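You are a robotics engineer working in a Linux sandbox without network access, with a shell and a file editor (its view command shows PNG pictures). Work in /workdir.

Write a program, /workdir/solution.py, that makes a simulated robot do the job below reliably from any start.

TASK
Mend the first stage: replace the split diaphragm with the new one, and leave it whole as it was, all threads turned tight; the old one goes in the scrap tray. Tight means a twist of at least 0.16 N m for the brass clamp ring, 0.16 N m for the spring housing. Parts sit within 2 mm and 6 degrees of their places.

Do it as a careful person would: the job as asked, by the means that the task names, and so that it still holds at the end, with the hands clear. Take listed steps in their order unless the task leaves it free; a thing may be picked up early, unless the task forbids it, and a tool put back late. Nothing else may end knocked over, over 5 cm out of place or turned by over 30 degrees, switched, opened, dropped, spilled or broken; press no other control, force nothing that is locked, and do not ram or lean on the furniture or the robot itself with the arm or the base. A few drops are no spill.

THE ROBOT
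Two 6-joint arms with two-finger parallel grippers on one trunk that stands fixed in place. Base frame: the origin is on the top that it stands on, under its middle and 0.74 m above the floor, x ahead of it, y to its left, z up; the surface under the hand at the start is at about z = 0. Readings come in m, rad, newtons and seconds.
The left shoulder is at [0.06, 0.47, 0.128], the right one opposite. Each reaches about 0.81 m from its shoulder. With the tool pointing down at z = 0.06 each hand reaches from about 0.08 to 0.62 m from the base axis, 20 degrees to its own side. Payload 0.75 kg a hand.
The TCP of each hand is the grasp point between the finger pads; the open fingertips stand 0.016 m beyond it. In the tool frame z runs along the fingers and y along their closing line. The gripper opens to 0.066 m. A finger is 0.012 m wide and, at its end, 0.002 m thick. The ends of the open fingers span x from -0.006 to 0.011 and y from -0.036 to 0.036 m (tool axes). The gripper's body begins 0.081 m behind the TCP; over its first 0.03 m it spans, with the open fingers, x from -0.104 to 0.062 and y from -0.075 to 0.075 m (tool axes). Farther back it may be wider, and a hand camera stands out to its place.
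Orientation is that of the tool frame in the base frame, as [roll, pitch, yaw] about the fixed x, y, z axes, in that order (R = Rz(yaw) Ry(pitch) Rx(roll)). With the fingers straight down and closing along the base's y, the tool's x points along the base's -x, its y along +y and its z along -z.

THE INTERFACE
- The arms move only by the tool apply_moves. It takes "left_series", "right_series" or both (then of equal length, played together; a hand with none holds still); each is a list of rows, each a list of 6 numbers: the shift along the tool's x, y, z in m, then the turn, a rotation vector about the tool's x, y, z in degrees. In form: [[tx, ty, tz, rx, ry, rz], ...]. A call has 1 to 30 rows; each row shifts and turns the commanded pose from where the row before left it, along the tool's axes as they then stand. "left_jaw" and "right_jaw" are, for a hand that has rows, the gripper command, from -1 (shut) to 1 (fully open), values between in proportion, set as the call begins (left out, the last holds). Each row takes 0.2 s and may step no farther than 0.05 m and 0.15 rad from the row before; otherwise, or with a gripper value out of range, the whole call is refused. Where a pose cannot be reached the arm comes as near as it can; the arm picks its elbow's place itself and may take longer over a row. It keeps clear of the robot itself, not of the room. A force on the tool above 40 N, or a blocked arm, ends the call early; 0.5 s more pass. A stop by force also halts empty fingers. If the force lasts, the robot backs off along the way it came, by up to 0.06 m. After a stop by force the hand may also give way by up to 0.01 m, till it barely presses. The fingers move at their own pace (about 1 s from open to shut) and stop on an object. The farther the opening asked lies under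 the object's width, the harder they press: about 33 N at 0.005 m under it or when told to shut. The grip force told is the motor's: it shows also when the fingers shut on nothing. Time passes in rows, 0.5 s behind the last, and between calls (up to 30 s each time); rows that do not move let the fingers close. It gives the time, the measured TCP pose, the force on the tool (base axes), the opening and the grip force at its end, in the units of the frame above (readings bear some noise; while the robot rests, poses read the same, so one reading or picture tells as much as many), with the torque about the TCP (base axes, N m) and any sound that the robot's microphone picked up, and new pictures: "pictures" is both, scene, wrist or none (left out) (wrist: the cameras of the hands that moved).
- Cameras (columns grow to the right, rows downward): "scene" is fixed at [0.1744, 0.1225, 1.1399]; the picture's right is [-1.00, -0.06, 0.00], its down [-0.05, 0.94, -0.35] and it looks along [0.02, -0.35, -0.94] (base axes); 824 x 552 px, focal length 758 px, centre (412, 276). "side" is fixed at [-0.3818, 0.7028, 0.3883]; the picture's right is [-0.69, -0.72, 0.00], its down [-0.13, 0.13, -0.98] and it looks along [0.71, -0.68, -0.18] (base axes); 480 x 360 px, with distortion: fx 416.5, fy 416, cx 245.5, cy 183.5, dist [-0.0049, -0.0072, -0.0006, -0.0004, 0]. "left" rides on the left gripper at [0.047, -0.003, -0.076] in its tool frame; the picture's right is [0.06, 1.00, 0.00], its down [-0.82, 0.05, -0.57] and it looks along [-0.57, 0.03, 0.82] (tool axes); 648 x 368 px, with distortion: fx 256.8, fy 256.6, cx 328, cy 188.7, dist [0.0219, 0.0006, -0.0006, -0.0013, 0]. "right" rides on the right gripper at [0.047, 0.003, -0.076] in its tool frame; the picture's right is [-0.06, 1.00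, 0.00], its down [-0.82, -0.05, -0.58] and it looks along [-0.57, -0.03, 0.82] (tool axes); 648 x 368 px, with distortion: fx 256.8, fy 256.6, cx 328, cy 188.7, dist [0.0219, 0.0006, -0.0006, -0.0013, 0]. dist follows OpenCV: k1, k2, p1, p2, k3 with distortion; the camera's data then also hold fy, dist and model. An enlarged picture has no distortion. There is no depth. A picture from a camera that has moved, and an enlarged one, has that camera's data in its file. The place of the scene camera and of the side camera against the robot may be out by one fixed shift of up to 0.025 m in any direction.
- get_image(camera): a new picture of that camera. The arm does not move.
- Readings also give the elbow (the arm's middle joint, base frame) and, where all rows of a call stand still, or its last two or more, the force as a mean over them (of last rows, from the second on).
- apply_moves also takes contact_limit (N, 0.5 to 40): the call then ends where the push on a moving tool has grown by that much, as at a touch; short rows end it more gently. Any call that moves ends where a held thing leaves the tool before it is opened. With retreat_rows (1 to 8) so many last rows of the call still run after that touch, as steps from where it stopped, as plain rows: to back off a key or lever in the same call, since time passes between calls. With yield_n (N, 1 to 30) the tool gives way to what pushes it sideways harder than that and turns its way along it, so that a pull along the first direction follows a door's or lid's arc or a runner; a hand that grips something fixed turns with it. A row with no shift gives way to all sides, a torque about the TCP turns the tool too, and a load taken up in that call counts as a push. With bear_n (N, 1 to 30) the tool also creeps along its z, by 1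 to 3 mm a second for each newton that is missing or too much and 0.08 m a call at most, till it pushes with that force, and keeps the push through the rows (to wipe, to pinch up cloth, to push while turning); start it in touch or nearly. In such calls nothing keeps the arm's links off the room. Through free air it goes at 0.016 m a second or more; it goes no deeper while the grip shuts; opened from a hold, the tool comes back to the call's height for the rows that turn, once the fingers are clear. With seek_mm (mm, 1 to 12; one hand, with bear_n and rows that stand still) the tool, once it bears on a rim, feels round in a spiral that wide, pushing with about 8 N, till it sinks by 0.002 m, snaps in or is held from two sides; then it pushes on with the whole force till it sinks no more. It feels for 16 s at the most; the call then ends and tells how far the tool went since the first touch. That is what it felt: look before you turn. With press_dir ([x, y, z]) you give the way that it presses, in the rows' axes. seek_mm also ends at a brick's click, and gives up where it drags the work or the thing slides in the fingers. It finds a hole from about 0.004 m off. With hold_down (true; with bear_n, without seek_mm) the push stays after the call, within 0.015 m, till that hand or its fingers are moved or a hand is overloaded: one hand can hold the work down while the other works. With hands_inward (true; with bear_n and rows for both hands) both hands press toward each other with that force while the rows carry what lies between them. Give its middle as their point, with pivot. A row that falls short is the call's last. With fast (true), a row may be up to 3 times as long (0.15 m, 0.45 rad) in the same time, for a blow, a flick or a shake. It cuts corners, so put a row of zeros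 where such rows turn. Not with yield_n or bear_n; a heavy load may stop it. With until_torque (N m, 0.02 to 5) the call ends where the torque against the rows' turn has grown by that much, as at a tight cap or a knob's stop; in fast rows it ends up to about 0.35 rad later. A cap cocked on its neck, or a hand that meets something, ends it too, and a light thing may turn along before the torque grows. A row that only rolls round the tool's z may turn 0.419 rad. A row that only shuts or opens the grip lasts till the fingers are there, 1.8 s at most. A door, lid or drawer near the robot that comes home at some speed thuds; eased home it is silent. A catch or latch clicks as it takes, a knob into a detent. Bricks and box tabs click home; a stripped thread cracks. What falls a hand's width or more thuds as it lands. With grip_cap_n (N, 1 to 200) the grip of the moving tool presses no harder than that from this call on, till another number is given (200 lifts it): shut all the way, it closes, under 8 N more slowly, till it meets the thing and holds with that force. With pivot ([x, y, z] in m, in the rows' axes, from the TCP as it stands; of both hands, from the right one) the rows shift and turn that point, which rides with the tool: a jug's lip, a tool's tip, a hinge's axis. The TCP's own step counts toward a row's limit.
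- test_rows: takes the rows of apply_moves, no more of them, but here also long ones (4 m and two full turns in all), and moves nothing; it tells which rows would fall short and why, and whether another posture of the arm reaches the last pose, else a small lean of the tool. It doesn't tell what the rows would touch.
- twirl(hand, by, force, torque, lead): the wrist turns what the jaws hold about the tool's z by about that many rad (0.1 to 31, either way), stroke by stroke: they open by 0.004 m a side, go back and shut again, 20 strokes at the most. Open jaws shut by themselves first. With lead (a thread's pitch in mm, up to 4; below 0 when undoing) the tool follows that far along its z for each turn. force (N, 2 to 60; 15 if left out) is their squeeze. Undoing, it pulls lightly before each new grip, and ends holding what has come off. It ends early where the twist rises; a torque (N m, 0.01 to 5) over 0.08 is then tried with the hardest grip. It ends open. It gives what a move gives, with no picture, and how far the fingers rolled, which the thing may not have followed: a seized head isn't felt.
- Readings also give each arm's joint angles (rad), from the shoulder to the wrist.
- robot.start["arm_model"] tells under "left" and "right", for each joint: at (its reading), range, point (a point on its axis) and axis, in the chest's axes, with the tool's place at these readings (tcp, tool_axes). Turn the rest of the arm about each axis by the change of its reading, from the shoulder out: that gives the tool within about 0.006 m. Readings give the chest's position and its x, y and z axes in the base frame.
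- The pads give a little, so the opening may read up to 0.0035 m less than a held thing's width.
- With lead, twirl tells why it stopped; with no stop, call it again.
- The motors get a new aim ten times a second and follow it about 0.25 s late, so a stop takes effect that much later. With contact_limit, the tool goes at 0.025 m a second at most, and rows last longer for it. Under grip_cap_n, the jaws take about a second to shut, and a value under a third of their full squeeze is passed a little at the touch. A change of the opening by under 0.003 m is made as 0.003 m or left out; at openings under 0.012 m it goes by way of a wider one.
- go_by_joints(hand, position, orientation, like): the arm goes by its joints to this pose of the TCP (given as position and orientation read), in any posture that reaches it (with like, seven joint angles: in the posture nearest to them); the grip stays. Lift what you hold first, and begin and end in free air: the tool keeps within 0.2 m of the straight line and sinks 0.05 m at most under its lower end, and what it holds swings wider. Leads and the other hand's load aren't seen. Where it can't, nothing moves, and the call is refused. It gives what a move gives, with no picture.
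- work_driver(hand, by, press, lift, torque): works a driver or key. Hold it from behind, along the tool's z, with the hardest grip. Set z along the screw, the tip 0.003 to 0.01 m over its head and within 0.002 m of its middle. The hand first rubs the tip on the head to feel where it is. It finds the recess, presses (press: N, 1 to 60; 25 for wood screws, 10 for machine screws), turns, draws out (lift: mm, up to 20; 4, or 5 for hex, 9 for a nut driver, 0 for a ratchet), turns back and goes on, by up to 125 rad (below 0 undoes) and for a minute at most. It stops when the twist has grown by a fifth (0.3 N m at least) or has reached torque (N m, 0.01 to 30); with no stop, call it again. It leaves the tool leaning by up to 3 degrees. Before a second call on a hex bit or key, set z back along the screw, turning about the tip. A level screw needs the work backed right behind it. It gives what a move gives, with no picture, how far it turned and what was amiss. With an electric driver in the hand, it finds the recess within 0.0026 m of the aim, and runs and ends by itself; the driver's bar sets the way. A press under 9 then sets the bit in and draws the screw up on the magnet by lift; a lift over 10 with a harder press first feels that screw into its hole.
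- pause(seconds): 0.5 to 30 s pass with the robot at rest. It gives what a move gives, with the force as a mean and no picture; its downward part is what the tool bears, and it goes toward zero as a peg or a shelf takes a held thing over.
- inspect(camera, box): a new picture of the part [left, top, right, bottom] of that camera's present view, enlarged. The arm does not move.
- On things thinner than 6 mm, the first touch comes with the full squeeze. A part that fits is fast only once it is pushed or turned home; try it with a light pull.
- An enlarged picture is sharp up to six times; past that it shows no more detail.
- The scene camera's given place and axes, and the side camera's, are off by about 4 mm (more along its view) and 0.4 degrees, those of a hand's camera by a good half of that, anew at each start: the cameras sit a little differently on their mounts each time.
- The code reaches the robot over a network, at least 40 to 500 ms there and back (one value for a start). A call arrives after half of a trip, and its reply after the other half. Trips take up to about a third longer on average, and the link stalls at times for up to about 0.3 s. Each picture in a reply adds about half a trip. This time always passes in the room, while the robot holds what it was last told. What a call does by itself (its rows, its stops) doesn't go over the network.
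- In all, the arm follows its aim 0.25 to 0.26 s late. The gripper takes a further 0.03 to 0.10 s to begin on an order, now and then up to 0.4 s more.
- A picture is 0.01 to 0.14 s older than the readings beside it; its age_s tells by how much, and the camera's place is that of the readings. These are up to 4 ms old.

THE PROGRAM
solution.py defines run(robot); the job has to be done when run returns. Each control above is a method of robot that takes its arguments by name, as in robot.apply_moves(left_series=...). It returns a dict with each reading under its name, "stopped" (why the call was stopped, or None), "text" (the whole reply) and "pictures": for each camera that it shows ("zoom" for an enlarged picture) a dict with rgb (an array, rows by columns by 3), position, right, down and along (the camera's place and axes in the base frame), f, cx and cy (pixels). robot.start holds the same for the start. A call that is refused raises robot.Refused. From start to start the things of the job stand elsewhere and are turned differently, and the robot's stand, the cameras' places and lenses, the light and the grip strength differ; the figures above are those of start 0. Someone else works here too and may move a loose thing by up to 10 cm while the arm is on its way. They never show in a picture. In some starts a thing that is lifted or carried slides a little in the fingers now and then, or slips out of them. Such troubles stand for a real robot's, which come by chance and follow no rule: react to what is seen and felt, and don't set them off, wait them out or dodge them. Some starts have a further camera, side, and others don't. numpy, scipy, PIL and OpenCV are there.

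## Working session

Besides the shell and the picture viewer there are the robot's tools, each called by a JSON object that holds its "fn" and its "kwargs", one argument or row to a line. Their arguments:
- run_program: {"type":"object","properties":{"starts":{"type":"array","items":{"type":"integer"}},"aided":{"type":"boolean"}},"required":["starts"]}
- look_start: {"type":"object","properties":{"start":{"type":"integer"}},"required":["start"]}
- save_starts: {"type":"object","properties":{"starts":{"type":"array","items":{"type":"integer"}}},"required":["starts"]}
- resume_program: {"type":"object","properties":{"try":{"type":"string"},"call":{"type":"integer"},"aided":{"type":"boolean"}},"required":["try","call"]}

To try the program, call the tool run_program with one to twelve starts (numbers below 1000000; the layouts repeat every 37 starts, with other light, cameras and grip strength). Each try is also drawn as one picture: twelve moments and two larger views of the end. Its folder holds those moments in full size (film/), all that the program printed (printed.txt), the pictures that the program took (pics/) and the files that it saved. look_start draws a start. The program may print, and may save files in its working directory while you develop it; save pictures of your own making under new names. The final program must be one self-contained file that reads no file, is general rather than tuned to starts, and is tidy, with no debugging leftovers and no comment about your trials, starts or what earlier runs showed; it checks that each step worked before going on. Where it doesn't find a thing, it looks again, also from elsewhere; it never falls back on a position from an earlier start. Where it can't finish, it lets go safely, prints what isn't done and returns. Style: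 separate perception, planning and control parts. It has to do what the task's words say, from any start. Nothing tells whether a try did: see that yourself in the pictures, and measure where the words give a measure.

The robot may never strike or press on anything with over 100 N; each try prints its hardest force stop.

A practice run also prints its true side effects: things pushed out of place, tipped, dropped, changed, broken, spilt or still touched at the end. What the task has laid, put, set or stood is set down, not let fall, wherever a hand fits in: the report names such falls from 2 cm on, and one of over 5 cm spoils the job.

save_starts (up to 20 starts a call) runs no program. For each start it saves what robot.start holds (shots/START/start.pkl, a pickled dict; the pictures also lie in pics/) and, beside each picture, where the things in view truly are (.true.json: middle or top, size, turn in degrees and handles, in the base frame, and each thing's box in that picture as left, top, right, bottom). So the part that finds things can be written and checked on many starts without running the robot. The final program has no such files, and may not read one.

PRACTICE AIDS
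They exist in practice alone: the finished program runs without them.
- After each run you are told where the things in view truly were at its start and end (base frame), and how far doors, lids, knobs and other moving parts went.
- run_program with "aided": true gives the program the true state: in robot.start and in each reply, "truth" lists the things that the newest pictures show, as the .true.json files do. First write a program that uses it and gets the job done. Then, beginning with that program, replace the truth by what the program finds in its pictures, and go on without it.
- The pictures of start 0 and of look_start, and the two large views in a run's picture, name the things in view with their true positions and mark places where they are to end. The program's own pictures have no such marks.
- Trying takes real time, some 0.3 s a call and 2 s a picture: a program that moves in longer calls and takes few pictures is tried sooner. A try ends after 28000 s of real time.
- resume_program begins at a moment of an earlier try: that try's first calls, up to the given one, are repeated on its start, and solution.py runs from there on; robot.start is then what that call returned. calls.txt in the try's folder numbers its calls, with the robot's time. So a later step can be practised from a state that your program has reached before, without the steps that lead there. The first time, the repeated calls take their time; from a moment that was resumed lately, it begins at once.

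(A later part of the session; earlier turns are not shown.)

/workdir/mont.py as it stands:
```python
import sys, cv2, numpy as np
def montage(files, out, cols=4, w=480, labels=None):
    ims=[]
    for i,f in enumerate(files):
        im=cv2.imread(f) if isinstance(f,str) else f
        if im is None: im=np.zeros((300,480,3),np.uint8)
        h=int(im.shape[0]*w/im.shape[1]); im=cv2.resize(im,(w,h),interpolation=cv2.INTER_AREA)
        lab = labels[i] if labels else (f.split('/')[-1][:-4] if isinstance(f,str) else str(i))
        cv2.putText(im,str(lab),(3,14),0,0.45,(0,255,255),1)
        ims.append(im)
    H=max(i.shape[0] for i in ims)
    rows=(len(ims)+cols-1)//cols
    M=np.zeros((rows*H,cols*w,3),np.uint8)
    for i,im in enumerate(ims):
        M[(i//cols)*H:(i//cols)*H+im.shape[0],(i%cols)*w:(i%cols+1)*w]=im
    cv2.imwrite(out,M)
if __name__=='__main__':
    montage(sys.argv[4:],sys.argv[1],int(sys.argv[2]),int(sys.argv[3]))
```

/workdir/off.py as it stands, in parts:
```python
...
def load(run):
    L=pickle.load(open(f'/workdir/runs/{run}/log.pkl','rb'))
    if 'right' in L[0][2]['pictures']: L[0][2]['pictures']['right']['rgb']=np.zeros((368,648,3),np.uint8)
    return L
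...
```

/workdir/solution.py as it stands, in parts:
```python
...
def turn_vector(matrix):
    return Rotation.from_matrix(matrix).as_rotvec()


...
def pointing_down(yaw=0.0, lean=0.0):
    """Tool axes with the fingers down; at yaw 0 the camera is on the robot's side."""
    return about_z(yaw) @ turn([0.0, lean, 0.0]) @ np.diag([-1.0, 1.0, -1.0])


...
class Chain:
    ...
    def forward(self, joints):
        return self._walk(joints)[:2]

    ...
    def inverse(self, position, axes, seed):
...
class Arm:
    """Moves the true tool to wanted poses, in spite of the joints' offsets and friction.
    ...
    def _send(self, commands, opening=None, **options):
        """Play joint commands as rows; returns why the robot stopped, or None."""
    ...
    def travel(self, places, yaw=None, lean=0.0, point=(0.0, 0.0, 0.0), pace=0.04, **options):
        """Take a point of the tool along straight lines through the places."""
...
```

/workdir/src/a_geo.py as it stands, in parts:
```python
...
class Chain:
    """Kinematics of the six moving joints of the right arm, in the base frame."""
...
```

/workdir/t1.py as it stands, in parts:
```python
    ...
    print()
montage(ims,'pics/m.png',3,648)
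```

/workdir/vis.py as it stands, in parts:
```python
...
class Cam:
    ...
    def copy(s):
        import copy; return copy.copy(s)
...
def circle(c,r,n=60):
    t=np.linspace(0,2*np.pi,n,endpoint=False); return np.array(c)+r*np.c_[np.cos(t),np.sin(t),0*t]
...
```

```bash
cd /workdir; cat > t3.py <<'E'
from off import *
for s in range(10):
    D=pickle.load(open(f'runs/012_start{s}/D.pkl','rb'))
    q0,qd,q1,s0,s1,g0,c=[np.array([d[i] for d in D]) for i in range(7)]
    lag=(c-q1)*1e3; mv=(q1-q0)*1e3
    o=''
    for j in range(6):
        a=lag[mv[:,j]>1.5,j]; b=lag[mv[:,j]<-1.5,j]
        o+=f' | {(np.median(a)-np.median(b))/2:5.1f} {(np.median(a)+np.median(b))/2:5.1f} ({a.std():.1f},{b.std():.1f})'
    print(s,o)
D=pickle.load(open(f'runs/012_start0/D.pkl','rb'))
np.set_printoptions(formatter={'float':lambda x:f'{x:6.1f}'})
for i,d in enumerate(D[:34]):
    print('want',(d[1]-d[0])[:5].clip(-.999,.999)*1e3,'got',(d[2]-d[0])[:5].clip(-.999,.999)*1e3,'lag',(d[6]-d[2])[:5]*1e3)
E
python3 t3.py
```

```text
0  |   0.8  20.0 (8.0,8.6) |  17.0  17.2 (14.5,10.5) |   2.9  45.5 (21.0,30.1) |   1.6   3.0 (4.7,4.5) |   4.5 -84.2 (36.9,32.0) |   0.7  37.3 (19.3,15.3)
1  |   6.7  32.7 (14.5,14.1) |  18.1  -5.1 (14.2,10.3) |  18.8  -8.9 (22.2,17.3) |   1.7  20.9 (9.0,8.8) |   9.9 -97.5 (44.8,37.4) |   3.5  45.1 (15.5,18.7)
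2  |   6.3  40.6 (18.6,17.8) |  21.7 141.4 (67.9,58.6) |  19.2 -13.9 (25.8,21.6) |   2.3  -0.6 (8.8,10.1) |   5.6 -77.3 (36.5,33.8) |   3.7  60.7 (27.4,29.5)
3  |   0.4  15.6 (7.5,7.0) |  19.0 -29.3 (12.6,9.2) |   8.0  -5.3 (10.0,8.2) |   2.2  24.3 (7.5,7.5) |   5.3 -43.8 (25.3,22.6) |   1.7  14.8 (8.8,8.3)
4  |   1.8  13.1 (6.9,6.1) |  15.8  25.7 (13.5,13.0) |   3.7  -7.7 (5.3,3.9) |   1.7   7.7 (4.3,4.7) |   2.7  -6.2 (4.5,5.2) |   2.2  -7.5 (4.9,4.4)
5  |   0.8  15.4 (6.5,10.6) |  16.5  27.6 (15.5,14.1) |   5.6 -32.5 (14.2,9.6) |   1.7  13.1 (4.0,4.1) |   5.0 -38.0 (21.9,16.7) |   2.7   2.6 (6.1,7.2)
6  |   0.7  28.6 (9.4,14.4) |  13.3 120.8 (48.1,46.9) |   2.6  10.2 (21.4,16.3) |   2.4   1.5 (6.8,7.3) |   6.7 -126.0 (58.7,48.4) |   2.3  25.3 (14.4,15.3)
7  |   1.1  31.9 (16.0,11.1) |  16.8 -40.6 (15.0,13.8) |   3.3  44.3 (20.4,26.7) |   2.1  11.5 (6.4,5.3) |   2.8 -80.6 (35.4,37.0) |   4.6  40.3 (22.0,17.7)
8  |   3.1  30.9 (10.6,16.4) |  17.1  73.1 (32.2,32.0) |   3.6 -45.0 (22.7,21.5) |   1.2  14.5 (2.9,2.8) |   4.3 -35.4 (20.5,20.4) |   3.1  17.1 (7.3,12.0)
9  |   3.0  21.2 (10.3,11.1) |  29.1 -58.4 (26.0,26.7) |   8.9  64.8 (29.7,36.4) |   1.9  46.1 (18.9,15.9) |   9.3 -147.1 (74.3,59.6) |   7.8 -26.5 (15.6,17.6)
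want [ -73.8 -209.1  172.3   -2.7   30.7] got [ -78.6 -216.2  178.8   -4.8   25.4] lag [  -1.1  -24.1    4.6    6.4    5.8]
want [   0.0   33.3   20.7   11.3  -48.1] got [   1.1   31.4   16.5   10.2  -48.0] lag [  -2.2    1.7    8.8   15.5   -6.3]
want [  -0.4   12.4   13.7    0.0  -20.2] got [  -0.8    8.1   19.3    1.6  -26.6] lag [  -0.8    6.0    3.2   13.9    0.1]
want [  -0.4    8.9    0.0    0.0   -5.1] got [  -0.9   12.2   -0.8    7.6    1.1] lag [  -0.2    2.7    4.0    6.3   -6.1]
want [   0.0    0.0    0.0   -6.7   -5.9] got [   1.3    1.8    1.3   -5.4   -4.9] lag [  -1.6    1.0    2.7    6.2   -7.1]
want [   0.0    0.0    0.0   -3.9   -3.9] got [  -2.0   -0.1    0.2   -1.2   -0.5] lag [   0.4    1.1    2.5    3.5  -10.5]
want [   0.0    0.0    0.0    0.0   -3.6] got [  -0.3    2.9   -0.7   -5.9   -8.6] lag [   0.7   -1.8    3.2    9.4   -5.5]
want [   0.0    0.0    0.0    7.7    5.2] got [   0.2    0.4    0.6    6.9    5.9] lag [   0.5   -2.2    2.6   12.3    5.9]
want [   0.0    5.7    0.0    0.5   -5.4] got [  -0.4    7.4    0.1   -0.5    1.0] lag [   1.3    1.1    2.1   13.4  -12.6]
want [   6.9  -23.8   -9.8  -11.9   18.3] got [  12.9  -24.9  -13.2  -15.9   13.1] lag [   3.8  -21.9  -13.4    9.4    4.6]
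want [ 174.6  110.5 -377.0    4.0  276.0] got [ 169.7  103.9 -360.0    9.3  265.4] lag [   8.7    8.8  -30.4   12.1   15.2]
want [   2.4   33.9    0.0    0.0  -14.8] got [   1.5   17.4   -5.0    0.1   -4.0] lag [   9.6   25.3  -25.4   11.9   -7.7]
want [   0.0   34.6    0.0    1.8   -4.9] got [   0.1   23.4   -1.7    3.1  -12.9] lag [   9.5   36.5  -23.7   10.7    0.3]
want [   3.3    0.0   29.2   -8.5  -32.1] got [   0.7    0.5   10.1   -8.1   -8.1] lag [  12.2   36.1    8.7    2.3  -23.7]
want [   2.4    0.0   18.4    0.0  -23.0] got [  -0.1    2.1    4.7    0.2   -7.8] lag [  14.7   34.0   22.4    2.2  -39.0]
want [   2.4    0.0   10.7    0.0  -11.1] got [   1.2    2.1    0.9   -0.9    0.9] lag [  15.9   31.8   32.2    3.1  -50.9]
want [   1.6    0.0    6.8    0.0   -7.7] got [  -0.4    0.4    3.3    1.8   -2.3] lag [  18.0   31.5   35.6    1.3  -56.3]
want [   1.2    0.0    3.0    0.0   -4.6] got [   0.1   -0.2    1.7   -0.0   -1.5] lag [  19.1   31.7   36.9    1.3  -59.4]
want [   1.1    0.0    0.0    0.0   -1.3] got [   0.6   -0.7    2.4   -0.0   -1.7] lag [  19.6   32.4   34.5    1.3  -59.0]
want [   0.4    0.0   16.6    0.0  -29.4] got [   0.2   -0.1    0.9   -0.0   -0.8] lag [  19.8   31.7   52.5    1.9  -87.6]
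want [   0.7  -19.3    7.7   -0.9  -14.2] got [   0.4   -4.0    0.5   -1.7  -10.7] lag [  20.1   -2.7   59.7    3.2  -91.1]
want [-107.2  -18.7    6.6    0.8    0.6] got [-113.0  -18.5    2.6   12.0    7.8] lag [  15.9   -3.0   64.0   -0.0  -86.3]
want [   0.0    0.0   60.3    1.3  -92.9] got [  -3.3   -0.3   54.0    3.1  -92.4] lag [  19.2   -2.6   70.3   -1.8  -98.8]
want [   0.0   17.7    3.8    5.4    0.0] got [  -0.3    4.3   15.8   -0.3  -13.2] lag [  19.5   34.4   58.3    3.9  -85.6]
want [   0.0   12.7    0.0    6.5   -5.6] got [   1.8   12.8    0.8    1.6  -15.2] lag [  17.7   34.4   57.5    8.8  -89.2]
want [   0.0    0.0    0.0    1.1    8.3] got [  -0.2    1.6   -0.8    7.2   14.1] lag [  18.0   32.7   58.3    2.7  -83.0]
want [   0.0    0.0    0.0   -5.6   -5.0] got [  -0.5   -0.1    1.5  -12.5   -5.1] lag [  18.5   32.9   56.8    1.7  -94.9]
want [   0.0    0.0    0.0    8.0   -2.2] got [  -0.1    1.0    0.1   15.1   -4.2] lag [  18.6   31.8   56.7    2.5  -92.9]
want [   0.0    0.0    0.0   -6.9    0.0] got [  -0.1    0.7   -0.8  -12.4   -1.2] lag [  18.6   31.2   57.5    0.0  -91.7]
want [   0.0    0.0    0.0    5.6    3.9] got [   0.1   -0.0    1.4    8.0    5.2] lag [  18.5   31.2   56.1    5.7  -82.2]
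want [   0.0    6.9    0.0   -2.6   -6.2] got [   1.0    5.2   -0.2   -6.3  -10.1] lag [  17.3   36.0   55.6    1.3  -90.4]
want [   7.2   -2.4  -30.5  -14.2   53.5] got [  12.6   -0.5  -40.9   -9.7   60.6] lag [  20.5   10.1   48.6   -3.1  -85.4]
want [ -46.7   68.0  -68.1   -4.5    1.4] got [ -51.0   70.8  -61.6   -5.5   -1.9] lag [  14.8   31.4   42.2   -2.2  -82.1]
want [   0.0   30.6    0.0   10.8  -15.6] got [   0.1   28.3   -4.6   12.0  -22.4] lag [  14.7   33.7   46.8    4.6  -87.3]
```

```bash
cd /workdir; cat > /tmp/s.py <<'E'
import sys; sys.path.insert(0,'/workdir')
from off import *
L=load('012_start0')
for i in range(26,52):
    n,k,r=L[i]
    print(i,len(k['right_series']),r['right_position'],r['right_contact_force'],r['stopped'],' | '.join(l for l in r['text'].split('\n') if not l.startswith(('left_','right_','chest','time_s','right joints','truth')))[:200], np.sum(k['right_series'],0).round(4))
E
python3 /tmp/s.py
```

```text
26 4 [0.1948, -0.1045, 0.0559] [0.8, -1.7, -6.0] None  [-0.002  0.007 -0.063 -1.002 -1.931  0.214]
27 4 [0.202, -0.1665, 0.0876] [3.8, 10.1, -1.0] None  [-0.007 -0.069 -0.024  0.976  0.117  0.051]
28 4 [0.2008, -0.1634, 0.0726] [1.7, 1.0, 4.3] None  [0.003 0.004 0.025 0.546 1.346 0.418]
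29 3 [0.1999, -0.1652, 0.0649] [2.0, 1.9, 5.4] None  [ 0.001 -0.001  0.008  0.305  0.142 -0.009]
30 2 [0.1987, -0.1655, 0.061] [-0.9, -0.6, 2.8] None  [-0.     0.     0.003  0.2    0.09  -0.2  ]
31 2 [0.1993, -0.1653, 0.0601] [-1.1, -1.4, 3.1] None  [-0.001  0.001 -0.    -0.21  -0.378 -0.166]
32 2 [0.2001, -0.1656, 0.0601] [-2.0, -2.7, 2.3] None  [-0.001  0.001 -0.    -0.134 -0.26   0.095]
33 2 [0.2018, -0.1644, 0.0593] [0.2, 1.5, 2.2] None  [-0.     0.001 -0.    -0.192 -0.08  -0.051]
34 2 [0.2001, -0.1652, 0.059] [0.2, 1.5, -0.1] None  [ 0.003 -0.003 -0.     0.722  0.823  0.006]
35 3 [0.2, -0.1655, 0.0589] [1.0, 1.2, 1.5] None  [0. 0. 0. 0. 0. 0.]
36 2 [0.1999, -0.1663, 0.0564] [-2.4, -4.1, 2.0] None  [-0.001  0.003  0.004 -0.328 -0.073 -0.202]
37 2 [0.2, -0.1621, 0.0682] [0.3, -2.5, -7.1] None  [-0.001  0.007 -0.024 -2.072 -1.97   0.021]
38 6 [0.1589, -0.0852, 0.1283] [-1.5, -10.0, -3.1] None right hand out of reach, approached as far as the arm can: row 4 (row 4: the arm would meet the robot's body; short by 0.005 m and 0.0 rad) [ 0.044  0.077 -0.056  1.397  1.044  0.437]
39 5 [0.1588, -0.0829, 0.1228] [-1.7, -9.4, -0.2] None right hand out of reach, approached as far as the arm can: row 2 (row 2: the arm would meet the robot's body; short by 0.004 m and 0.0 rad) [0.    0.005 0.014 0.391 0.093 0.23 ]
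40 5 [0.1588, -0.08, 0.1138] [-1.2, -3.3, 2.1] None  [0.001 0.001 0.014 1.643 0.457 0.19 ]
41 4 [0.1597, -0.0816, 0.1108] [1.6, 2.8, 4.0] None right hand out of reach, approached as far as the arm can: row 2 (row 2: the arm would meet the robot's body; short by 0.004 m and 0.0 rad) [-0.    -0.006  0.012  0.751 -0.757  0.003]
42 3 [0.1597, -0.0815, 0.1086] [1.3, 3.0, 4.5] None right hand out of reach, approached as far as the arm can: row 1 (row 1: the arm would meet the robot's body; short by 0.003 m and 0.0 rad) [ 0.001 -0.001  0.005 -0.267 -0.043  0.149]
43 3 [0.1593, -0.0819, 0.1075] [0.4, 2.9, 5.3] None  [ 0.001 -0.001  0.003 -0.026 -0.003  0.091]
44 3 [0.159, -0.0824, 0.1064] [1.0, 3.1, 4.2] None  [ 0.001 -0.     0.002 -0.054 -0.009  0.15 ]
45 3 [0.1589, -0.0826, 0.106] [0.9, 2.5, 3.2] None  [ 0.001  0.     0.001 -0.097 -0.018  0.15 ]
46 3 [0.1586, -0.0829, 0.1056] [0.5, 2.2, 3.4] None  [ 0.     0.    -0.    -0.073 -0.015  0.153]
47 3 [0.1585, -0.0831, 0.1053] [1.6, 3.1, 3.0] None  [0. 0. 0. 0. 0. 0.]
48 3 [0.1584, -0.0832, 0.1051] [1.2, 0.9, 3.4] None right hand out of reach, approached as far as the arm can: row 1 (row 1: the arm would meet the robot's body; short by 0.006 m and 0.017 rad) [ 0.001 -0.     0.005 -0.533 -0.074  0.123]
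49 3 [0.159, -0.0812, 0.1065] [2.8, 8.5, -0.3] None  [-0.001  0.002 -0.013 -2.532 -0.461  0.345]
50 4 [0.1994, -0.096, 0.1131] [1.5, 5.6, -1.6] None  [-0.043 -0.015 -0.004  0.173  0.425 -0.498]
51 4 [0.2006, -0.0943, 0.0981] [3.8, 11.2, 0.0] None  [ 0.001  0.001  0.016 -2.488 -0.59   0.89 ]
```

```bash
cd /workdir; cat > t3.py <<'E'
from off import *
rows=[[] for j in range(6)]
for s in range(10):
    D=pickle.load(open(f'runs/012_start{s}/D.pkl','rb')); L=load(f'012_start{s}')
    bad={r['time_s'] for n,k,r in L if 'out of reach' in r.get('text','')}
    tb=np.array(sorted(bad))
    for a,b in zip(D[:-1],D[1:]):
        if a[7] in bad or b[7] in bad: continue
        dc=(b[6]-a[6])*1e3; dq=(b[2]-a[2])*1e3; pm=(a[2]-a[0])*1e3
        if np.abs(dq).max()>100: continue
        for j in range(6): rows[j].append((s,dc[j],dq[j],pm[j],a[4][j],np.abs(dq).max()))
import matplotlib; matplotlib.use('Agg'); import matplotlib.pyplot as plt
f,ax=plt.subplots(2,5,figsize=(18,8))
for j in range(5):
    r=np.array(rows[j]); eng=(r[:,3]*r[:,4]>1.5)
    x=r[:,1]*r[:,4]; y=r[:,2]*r[:,4]
    ax[0,j].scatter(x[eng],y[eng],c=r[eng,0],s=8,cmap='tab10'); ax[0,j].set_xlim(-60,30); ax[0,j].set_ylim(-30,30); ax[0,j].grid(); ax[0,j].plot([0,30],[0,30],'k',lw=.5)
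    ax[1,j].scatter(x[~eng],y[~eng],c=r[~eng,0],s=8,cmap='tab10'); ax[1,j].set_xlim(-60,30); ax[1,j].set_ylim(-30,30); ax[1,j].grid()
plt.tight_layout(); plt.savefig('pics/m.png',dpi=90)
E
python3 t3.py
```

```text
Traceback (most recent call last):
  File "/workdir/t3.py", line 12, in <module>
    import matplotlib; matplotlib.use('Agg'); import matplotlib.pyplot as plt
    ^^^^^^^^^^^^^^^^^
ModuleNotFoundError: No module named 'matplotlib'
```

```bash
cd /workdir; cat > plot.py <<'E'
import numpy as np, cv2
COL=[(0,0,255),(0,160,0),(255,0,0),(0,160,255),(200,0,200),(160,160,0),(0,0,0),(120,120,120),(80,40,160),(255,140,100)]
def plot(x,y,c=None,xl=None,yl=None,w=360,h=300,grid=(10,10),title='',line=False,diag=False):
    x=np.asarray(x,float); y=np.asarray(y,float); xl=xl or (x.min(),x.max()); yl=yl or (y.min(),y.max())
    im=np.full((h,w,3),255,np.uint8); P=lambda a,b:(int((a-xl[0])/(xl[1]-xl[0])*(w-1)),int((yl[1]-b)/(yl[1]-yl[0])*(h-1)))
    for g in np.arange(np.ceil(xl[0]/grid[0])*grid[0],xl[1],grid[0]):
        cv2.line(im,P(g,yl[0]),P(g,yl[1]),(120,)*3 if abs(g)<1e-9 else (220,)*3); cv2.putText(im,f'{g:g}',(P(g,0)[0]+1,h-3),0,.33,(0,0,0))
    for g in np.arange(np.ceil(yl[0]/grid[1])*grid[1],yl[1],grid[1]):
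        cv2.line(im,P(xl[0],g),P(xl[1],g),(120,)*3 if abs(g)<1e-9 else (220,)*3); cv2.putText(im,f'{round(g,4):g}',(1,P(0,g)[1]-1),0,.33,(0,0,0))
    if diag: cv2.line(im,P(0,0),P(100,100),(150,)*3)
    for i in range(len(x)):
        k=COL[int(c[i])%10] if c is not None else COL[0]
        cv2.circle(im,P(x[i],y[i]),2,k,-1)
        if line and i and (c is None or c[i]==c[i-1]): cv2.line(im,P(x[i-1],y[i-1]),P(x[i],y[i]),k)
    cv2.putText(im,title,(40,14),0,.45,(0,0,0)); cv2.rectangle(im,(0,0),(w-1,h-1),(0,0,0)); return im
def sheet(ims,cols,out='pics/m.png'):
    ims=ims+[ims[0]*0]*(-len(ims)%cols); cv2.imwrite(out,np.vstack([np.hstack(ims[i:i+cols]) for i in range(0,len(ims),cols)]))
E
python3 - <<'E'
s=open('/workdir/t3.py').read()
s=s[:s.index('import matplotlib')]+'''from plot import *
ims=[]
for e in (True,False):
  for j in range(5):
    r=np.array(rows[j]); eng=(r[:,3]*r[:,4]>1.5)==e
    x=r[:,1]*r[:,4]; y=r[:,2]*r[:,4]
    ims.append(plot(x[eng],y[eng],r[eng,0],(-50,30),(-30,30),title=f'j{j+1} moved last={e}',diag=True))
sheet(ims,5)
'''
open('/workdir/t3.py','w').write(s)
E
python3 t3.py
```

```text
(no output)
```

View /workdir/pics/m.png

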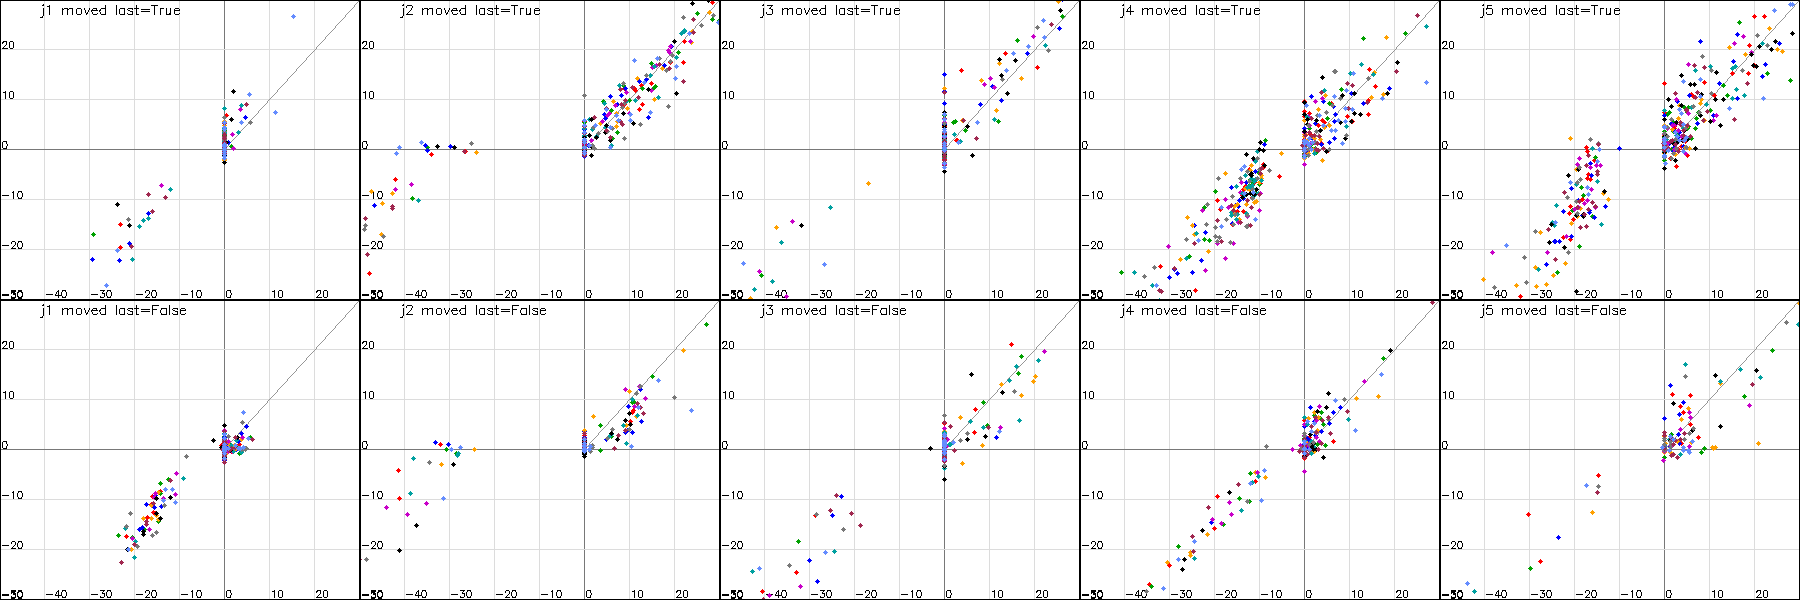

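```bash
cd /workdir; cat > t4.py <<'E'
from off import *
from plot import *
R=[]
for s in range(10):
    D=pickle.load(open(f'runs/012_start{s}/D.pkl','rb')); L=load(f'012_start{s}'); ch=Chain(L[0][2])
    bad=[r['time_s'] for n,k,r in L if 'out of reach' in r.get('text','')]
    QJ={r['time_s']:np.array(r['right_joint angles'])[Chain.MOVING] for n,k,r in L if 'right_joint angles' in r}
    if s<2: print(np.std([QJ[d[7]]-d[2] for d in D],0)*1e3)
    for a,b in zip(D[:-1],D[1:]):
        if a[7] in bad or b[7] in bad: continue
        dc=(b[6]-a[6])*1e3; dq=(b[2]-a[2])*1e3
        if np.abs(dq).max()>40: continue
        R.append(np.r_[s,dc,dq,a[4]==b[4],b[7]<bad[0]])
R=np.array(R); dc=R[:,1:7]; dq=R[:,7:13]; same=R[:,13:19]>0; res=dq-dc
m=same[:,0]&same[:,3]; m2=same[:,1]&same[:,2]&same[:,4]
print(m.sum(),np.corrcoef(res[m][:,[0,3,5]].T),res[m].std(0)); print(m2.sum(),np.corrcoef(res[m2][:,[1,2,4]].T),res[m2].std(0))
sheet([plot(res[m,3],res[m,0],R[m,0],(-12,12),(-8,8),grid=(4,4),title='res j4 vs res j1'),plot(dc[dc[:,0]==0,3],dq[dc[:,0]==0,0],R[dc[:,0]==0,0],(-30,30),(-8,8),grid=(10,4),title='cmd j4 vs dq1'),
plot(res[m2,4],res[m2,2],R[m2,0],(-12,12),(-12,12),grid=(4,4),title='res j5 vs res j3'),plot(res[m2,4],res[m2,1],R[m2,0],(-12,12),(-12,12),grid=(4,4),title='res j5 vs res j2')],4)
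E
python3 t4.py
```

```text
[0.599 0.751 0.918 0.909 1.005 1.131]
[0.655 0.709 0.874 0.77  0.905 1.043]
327 [[ 1.    -0.356  0.386]
 [-0.356  1.    -0.525]
 [ 0.386 -0.525  1.   ]] [1.67  6.8   3.028 3.195 6.584 5.762]
349 [[ 1.    -0.377  0.291]
 [-0.377  1.    -0.568]
 [ 0.291 -0.568  1.   ]] [1.774 2.617 2.766 4.117 4.116 6.087]
```

View /workdir/pics/m.png

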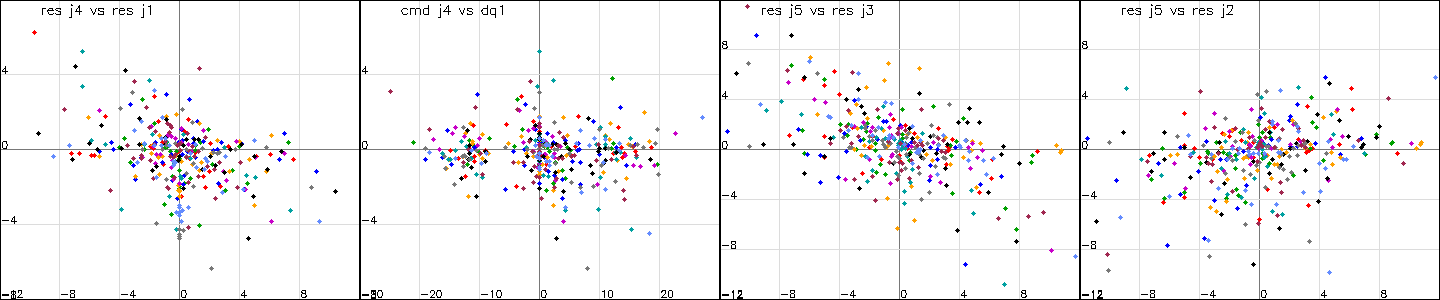

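```bash
cd /workdir; cat > e10.py <<'E'
def main(r):
    a=Arm(r); r._arm=a
    a.travel([0.27,-0.32,0.25],0.0)
    if abs(r.start['right_position'][1]+0.3983)<1e-3:
      for yaw in (0,0.8,1.57,2.4):
        print('yaw',yaw)
        for x in (0.13,0.16,0.19,0.22,0.25):
            o=''
            for y in (-0.26,-0.2,-0.14,-0.08,-0.02,0.04):
                p,R=a.chain.forward(a.command); R2=pointing_down(yaw); d=np.array([x,y,0.25])-p
                rows=[list(map(float,np.r_[R.T@d,np.degrees(turn_vector(R.T@R2))])),[0,0,0.13,0,0,0],[0,0,0.1,0,0,0]]
                t=r.test_rows(right_series=rows)['text']; o+=' '+(''.join(str(k) if f'row {k}' in t else '.' for k in (1,2,3)))
                if x==0.13 and y==-0.02 and yaw==0: print(t)
            print(x,o)
    a.travel([0.27,-0.32,0.19],0.0); D=[]
    def rec(tag): D.append((tag,a.command.copy(),a.joints.copy(),np.array(a.reading['right_joint angles'])[Chain.MOVING],a.reading['right_contact_force'],a.reading['right_torque']))
    for tag,d in (('y',[0,1,0]),('x',[1,0,0]),('z',[0,0,-1])):
        for sg in (1,-1):
            for i in range(13):
                p,R=a.chain.forward(a.command); a._send([a.chain.inverse(p+sg*0.0008*np.array(d),R,a.command)]*2); rec(tag)
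    for j in (3,4):
        for sg in (1,-1):
            for i in range(11):
                c=a.command.copy(); c[j]+=sg*0.002; a._send([c]*2); rec('j%d'%(j+1))
    pickle.dump(D,open('D.pkl','wb'))
E
cat src/[a-d]_*.py src/z_dev.py e10.py > solution.py
```

```text
(no output)
```

{"fn": "run_program", "kwargs": {
  "starts": [0,1],
  "aided": true
}}

```text
start 0: the program ran to its end; ended at 132 s after 244 calls; force stops 0; side effects: none; picture: runs/013_start0/film.png
truly, at the start (base frame, m): first stage body middle [0.273, -0.318, 0.045], turned -115.0 degrees; new diaphragm middle [0.281, -0.492, 0.023], turned -112.0 degrees; spring housing middle [0.273, -0.318, 0.108], turned -115.0 degrees; reducer scrap top [0.303, -0.118, 0.004], turned -102.0 degrees; orange towel middle [0.248, 0.31, 0.019], its own corners [[0.218, 0.262, 0.003], [0.162, 0.346, 0.003], [0.197, 0.359, 0.04], [0.371, 0.225, 0.003]], 36% lying open; first stage leaflet middle [0.485, -0.27, 0.133], turned -87.0 degrees; new part board middle [0.278, -0.49, 0.009], turned -112.0 degrees
truly, at the end (base frame, m): first stage body middle [0.273, -0.318, 0.045], turned -115.0 degrees; new diaphragm middle [0.281, -0.492, 0.023], turned -112.0 degrees; spring housing middle [0.273, -0.318, 0.108], turned -115.0 degrees; reducer scrap top [0.303, -0.118, 0.004], turned -102.0 degrees; first stage leaflet middle [0.485, -0.27, 0.133], turned -87.0 degrees; new part board middle [0.278, -0.49, 0.009], turned -112.0 degrees; scrap tray middle [0.303, -0.118, 0.011], turned -102.0 degrees; orange towel middle [0.248, 0.31, 0.019], its own corners [[0.218, 0.262, 0.003], [0.162, 0.346, 0.003], [0.197, 0.359, 0.04], [0.371, 0.225, 0.003]], 36% lying open

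start 1: the program ran to its end; ended at 124 s after 124 calls; force stops 0; side effects: none; picture: runs/013_start1/film.png
truly, at the start (base frame, m): first stage body middle [0.291, -0.348, 0.045], turned -81.0 degrees; new diaphragm middle [0.314, -0.532, 0.023], turned -89.0 degrees; spring housing middle [0.291, -0.348, 0.108], turned -81.0 degrees; reducer scrap top [0.319, -0.114, 0.004], turned -79.0 degrees; first stage leaflet middle [0.508, -0.288, 0.133], turned -93.0 degrees; orange towel middle [0.247, 0.31, 0.019], its own corners [[0.218, 0.262, 0.003], [0.162, 0.346, 0.003], [0.197, 0.359, 0.04], [0.371, 0.226, 0.003]], 36% lying open; scrap tray middle [0.319, -0.114, 0.011], turned -79.0 degrees; new part board middle [0.31, -0.532, 0.009], turned -89.0 degrees
truly, at the end (base frame, m): first stage body middle [0.291, -0.348, 0.045], turned -81.0 degrees; new diaphragm middle [0.314, -0.532, 0.023], turned -89.0 degrees; spring housing middle [0.291, -0.348, 0.108], turned -81.0 degrees; reducer scrap top [0.319, -0.114, 0.004], turned -79.0 degrees; first stage leaflet middle [0.508, -0.288, 0.133], turned -93.0 degrees; scrap tray middle [0.319, -0.114, 0.011], turned -79.0 degrees; new part board middle [0.31, -0.532, 0.009], turned -89.0 degrees; orange towel middle [0.247, 0.31, 0.019], its own corners [[0.218, 0.262, 0.003], [0.162, 0.346, 0.003], [0.197, 0.359, 0.04], [0.371, 0.226, 0.003]], 36% lying open
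```

```bash
cd /workdir; cut -c1-400 runs/013_start0/out.txt; cat > t5.py <<'E'
from off import *
from plot import *
ims=[]
for s in (0,1):
    D=pickle.load(open(f'runs/013_start{s}/D.pkl','rb')); L=load(f'013_start{s}'); ch=Chain(L[0][2])
    for tag in ('y','x','z','j4','j5'):
        d=[x for x in D if x[0]==tag]; n=len(d)
        c=np.array([x[1] for x in d]); q=np.array([(x[2]+x[3])/2 for x in d])
        ims.append(plot(np.tile(np.arange(n),5),((q-q[0])[:,:5]*1e3).T.ravel(),np.repeat(np.arange(5),n),(0,26),(-35,35),grid=(5,10),title=tag+' joints r,g,b,orange,violet',line=True,h=260))
    for tag in ('y','x','z','j4','j5'):
        d=[x for x in D if x[0]==tag]; n=len(d)
        p=np.array([ch.forward(x[2])[0] for x in d]); pc=np.array([ch.forward(x[1])[0] for x in d])
        ims.append(plot(np.tile(np.arange(n),3),((p-p[0])*1e3).T.ravel(),np.repeat(np.arange(3),n),(0,26),(-10,10),grid=(5,2),title=tag+' tcp',line=True,h=260))
sheet(ims,5)
E
python3 t5.py
```

```text
yaw 0
right hand would fall short: row 1, 2, 3 (row 1: the arm would meet the robot's body; short by 0.057 m and 0.0 rad; no clear posture reaches the last pose from here; it does with the tool turned by [0.0, 0.262, 0.0] rad about the base axes)
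0.13  ... ... 1.. 1.. 1.. 1..
0.16  ... ... ... ... 1.. 1..
0.19  ... ... ... ... ... 1..
0.22  ... ... ... ... ... 1..
0.25  ... ... ... ... ... 1..
yaw 0.8
0.13  ... ... 1.. 1.. 1.. 1..
0.16  ... ... ... ... 1.. 1..
0.19  ... ... ... ... ... 1..
0.22  ... ... ... ... ... 1..
0.25  ... ... ... ... ... 1..
yaw 1.57
0.13  ... ... 1.. 1.. 1.. 1..
0.16  ... ... ... ... 1.. 1..
0.19  ... ... ... ... ... 1..
0.22  ... ... ... ... ... 1..
0.25  ... ... ... ... ... 1..
yaw 2.4
0.13  ... ... 1.. 1.. 1.. 1..
0.16  ... ... ... ... 1.. 1..
0.19  ... ... ... ... ... 1..
0.22  ... ... ... ... ... 1..
0.25  ... ... ... ... ... 1..
```

View /workdir/pics/m.png

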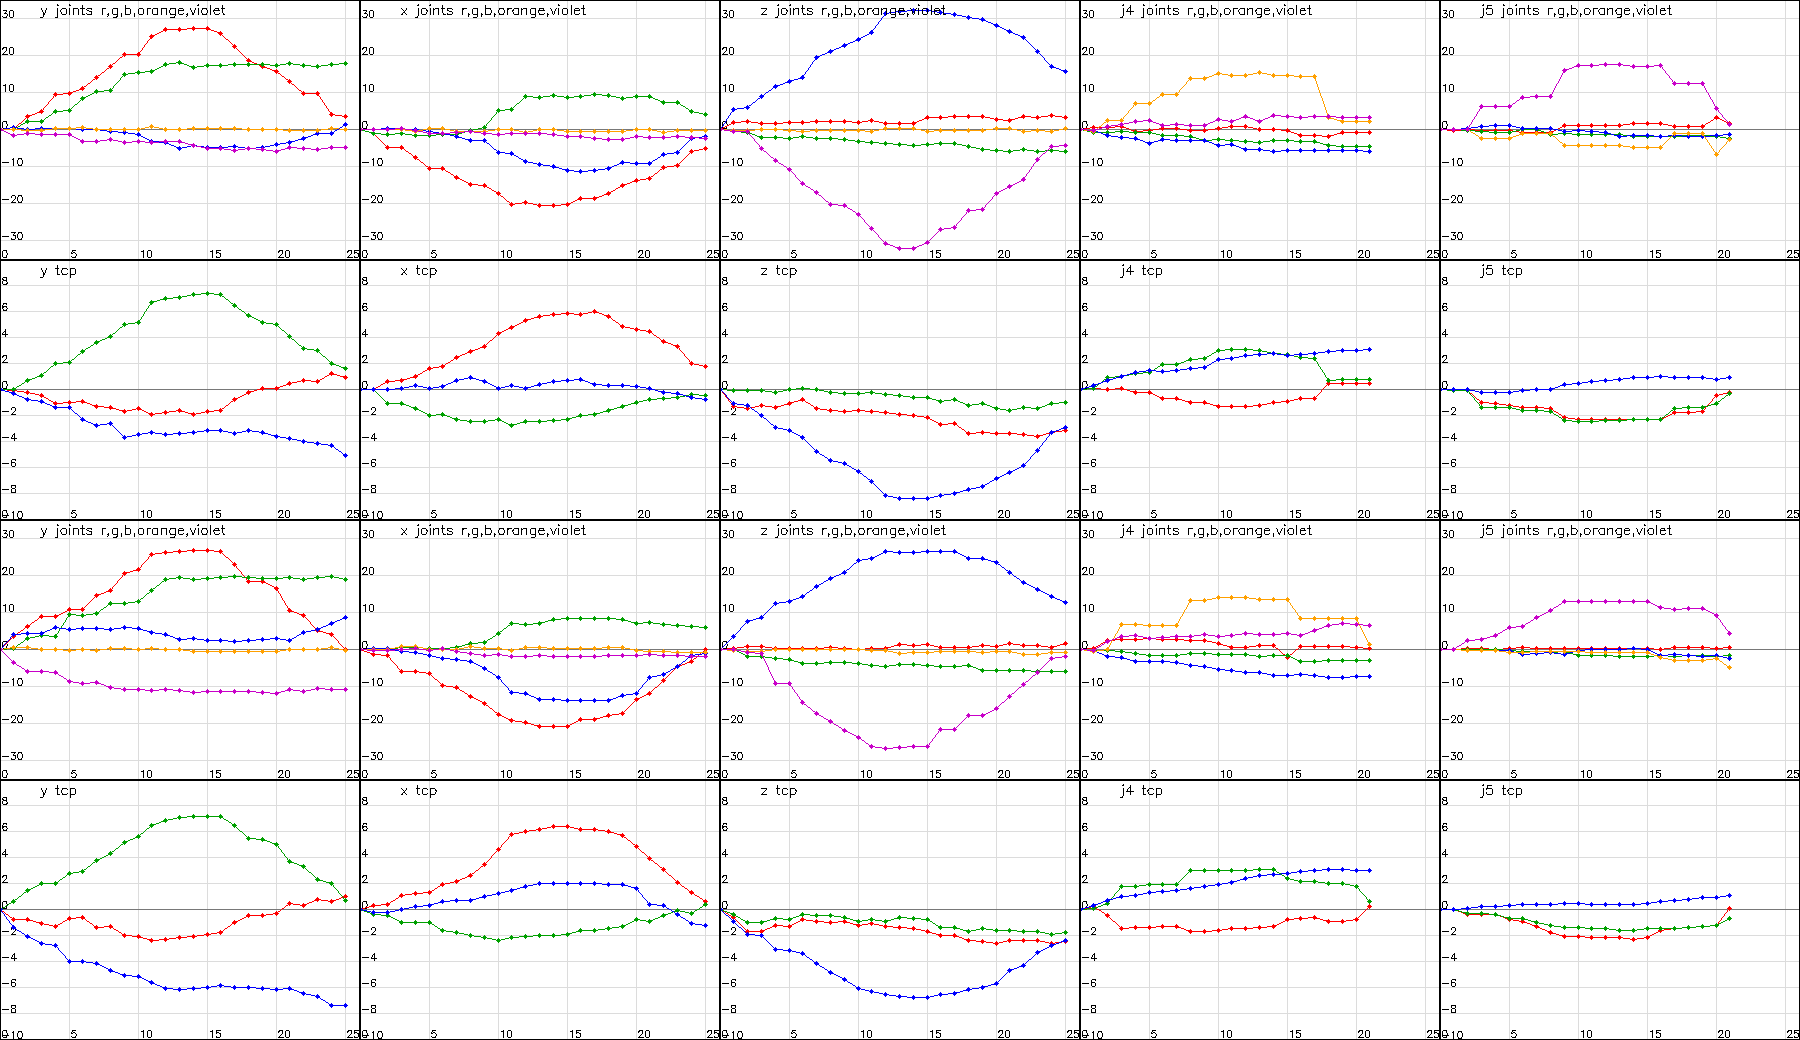

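```bash
cd /workdir
python3 mont.py pics/m.png 3 640 runs/012_start0/c01[3-5]*.png runs/012_start0/c017*.png runs/012_start0/c00[3579]*.png runs/012_start0/c011*.png
```

```text
(no output)
```

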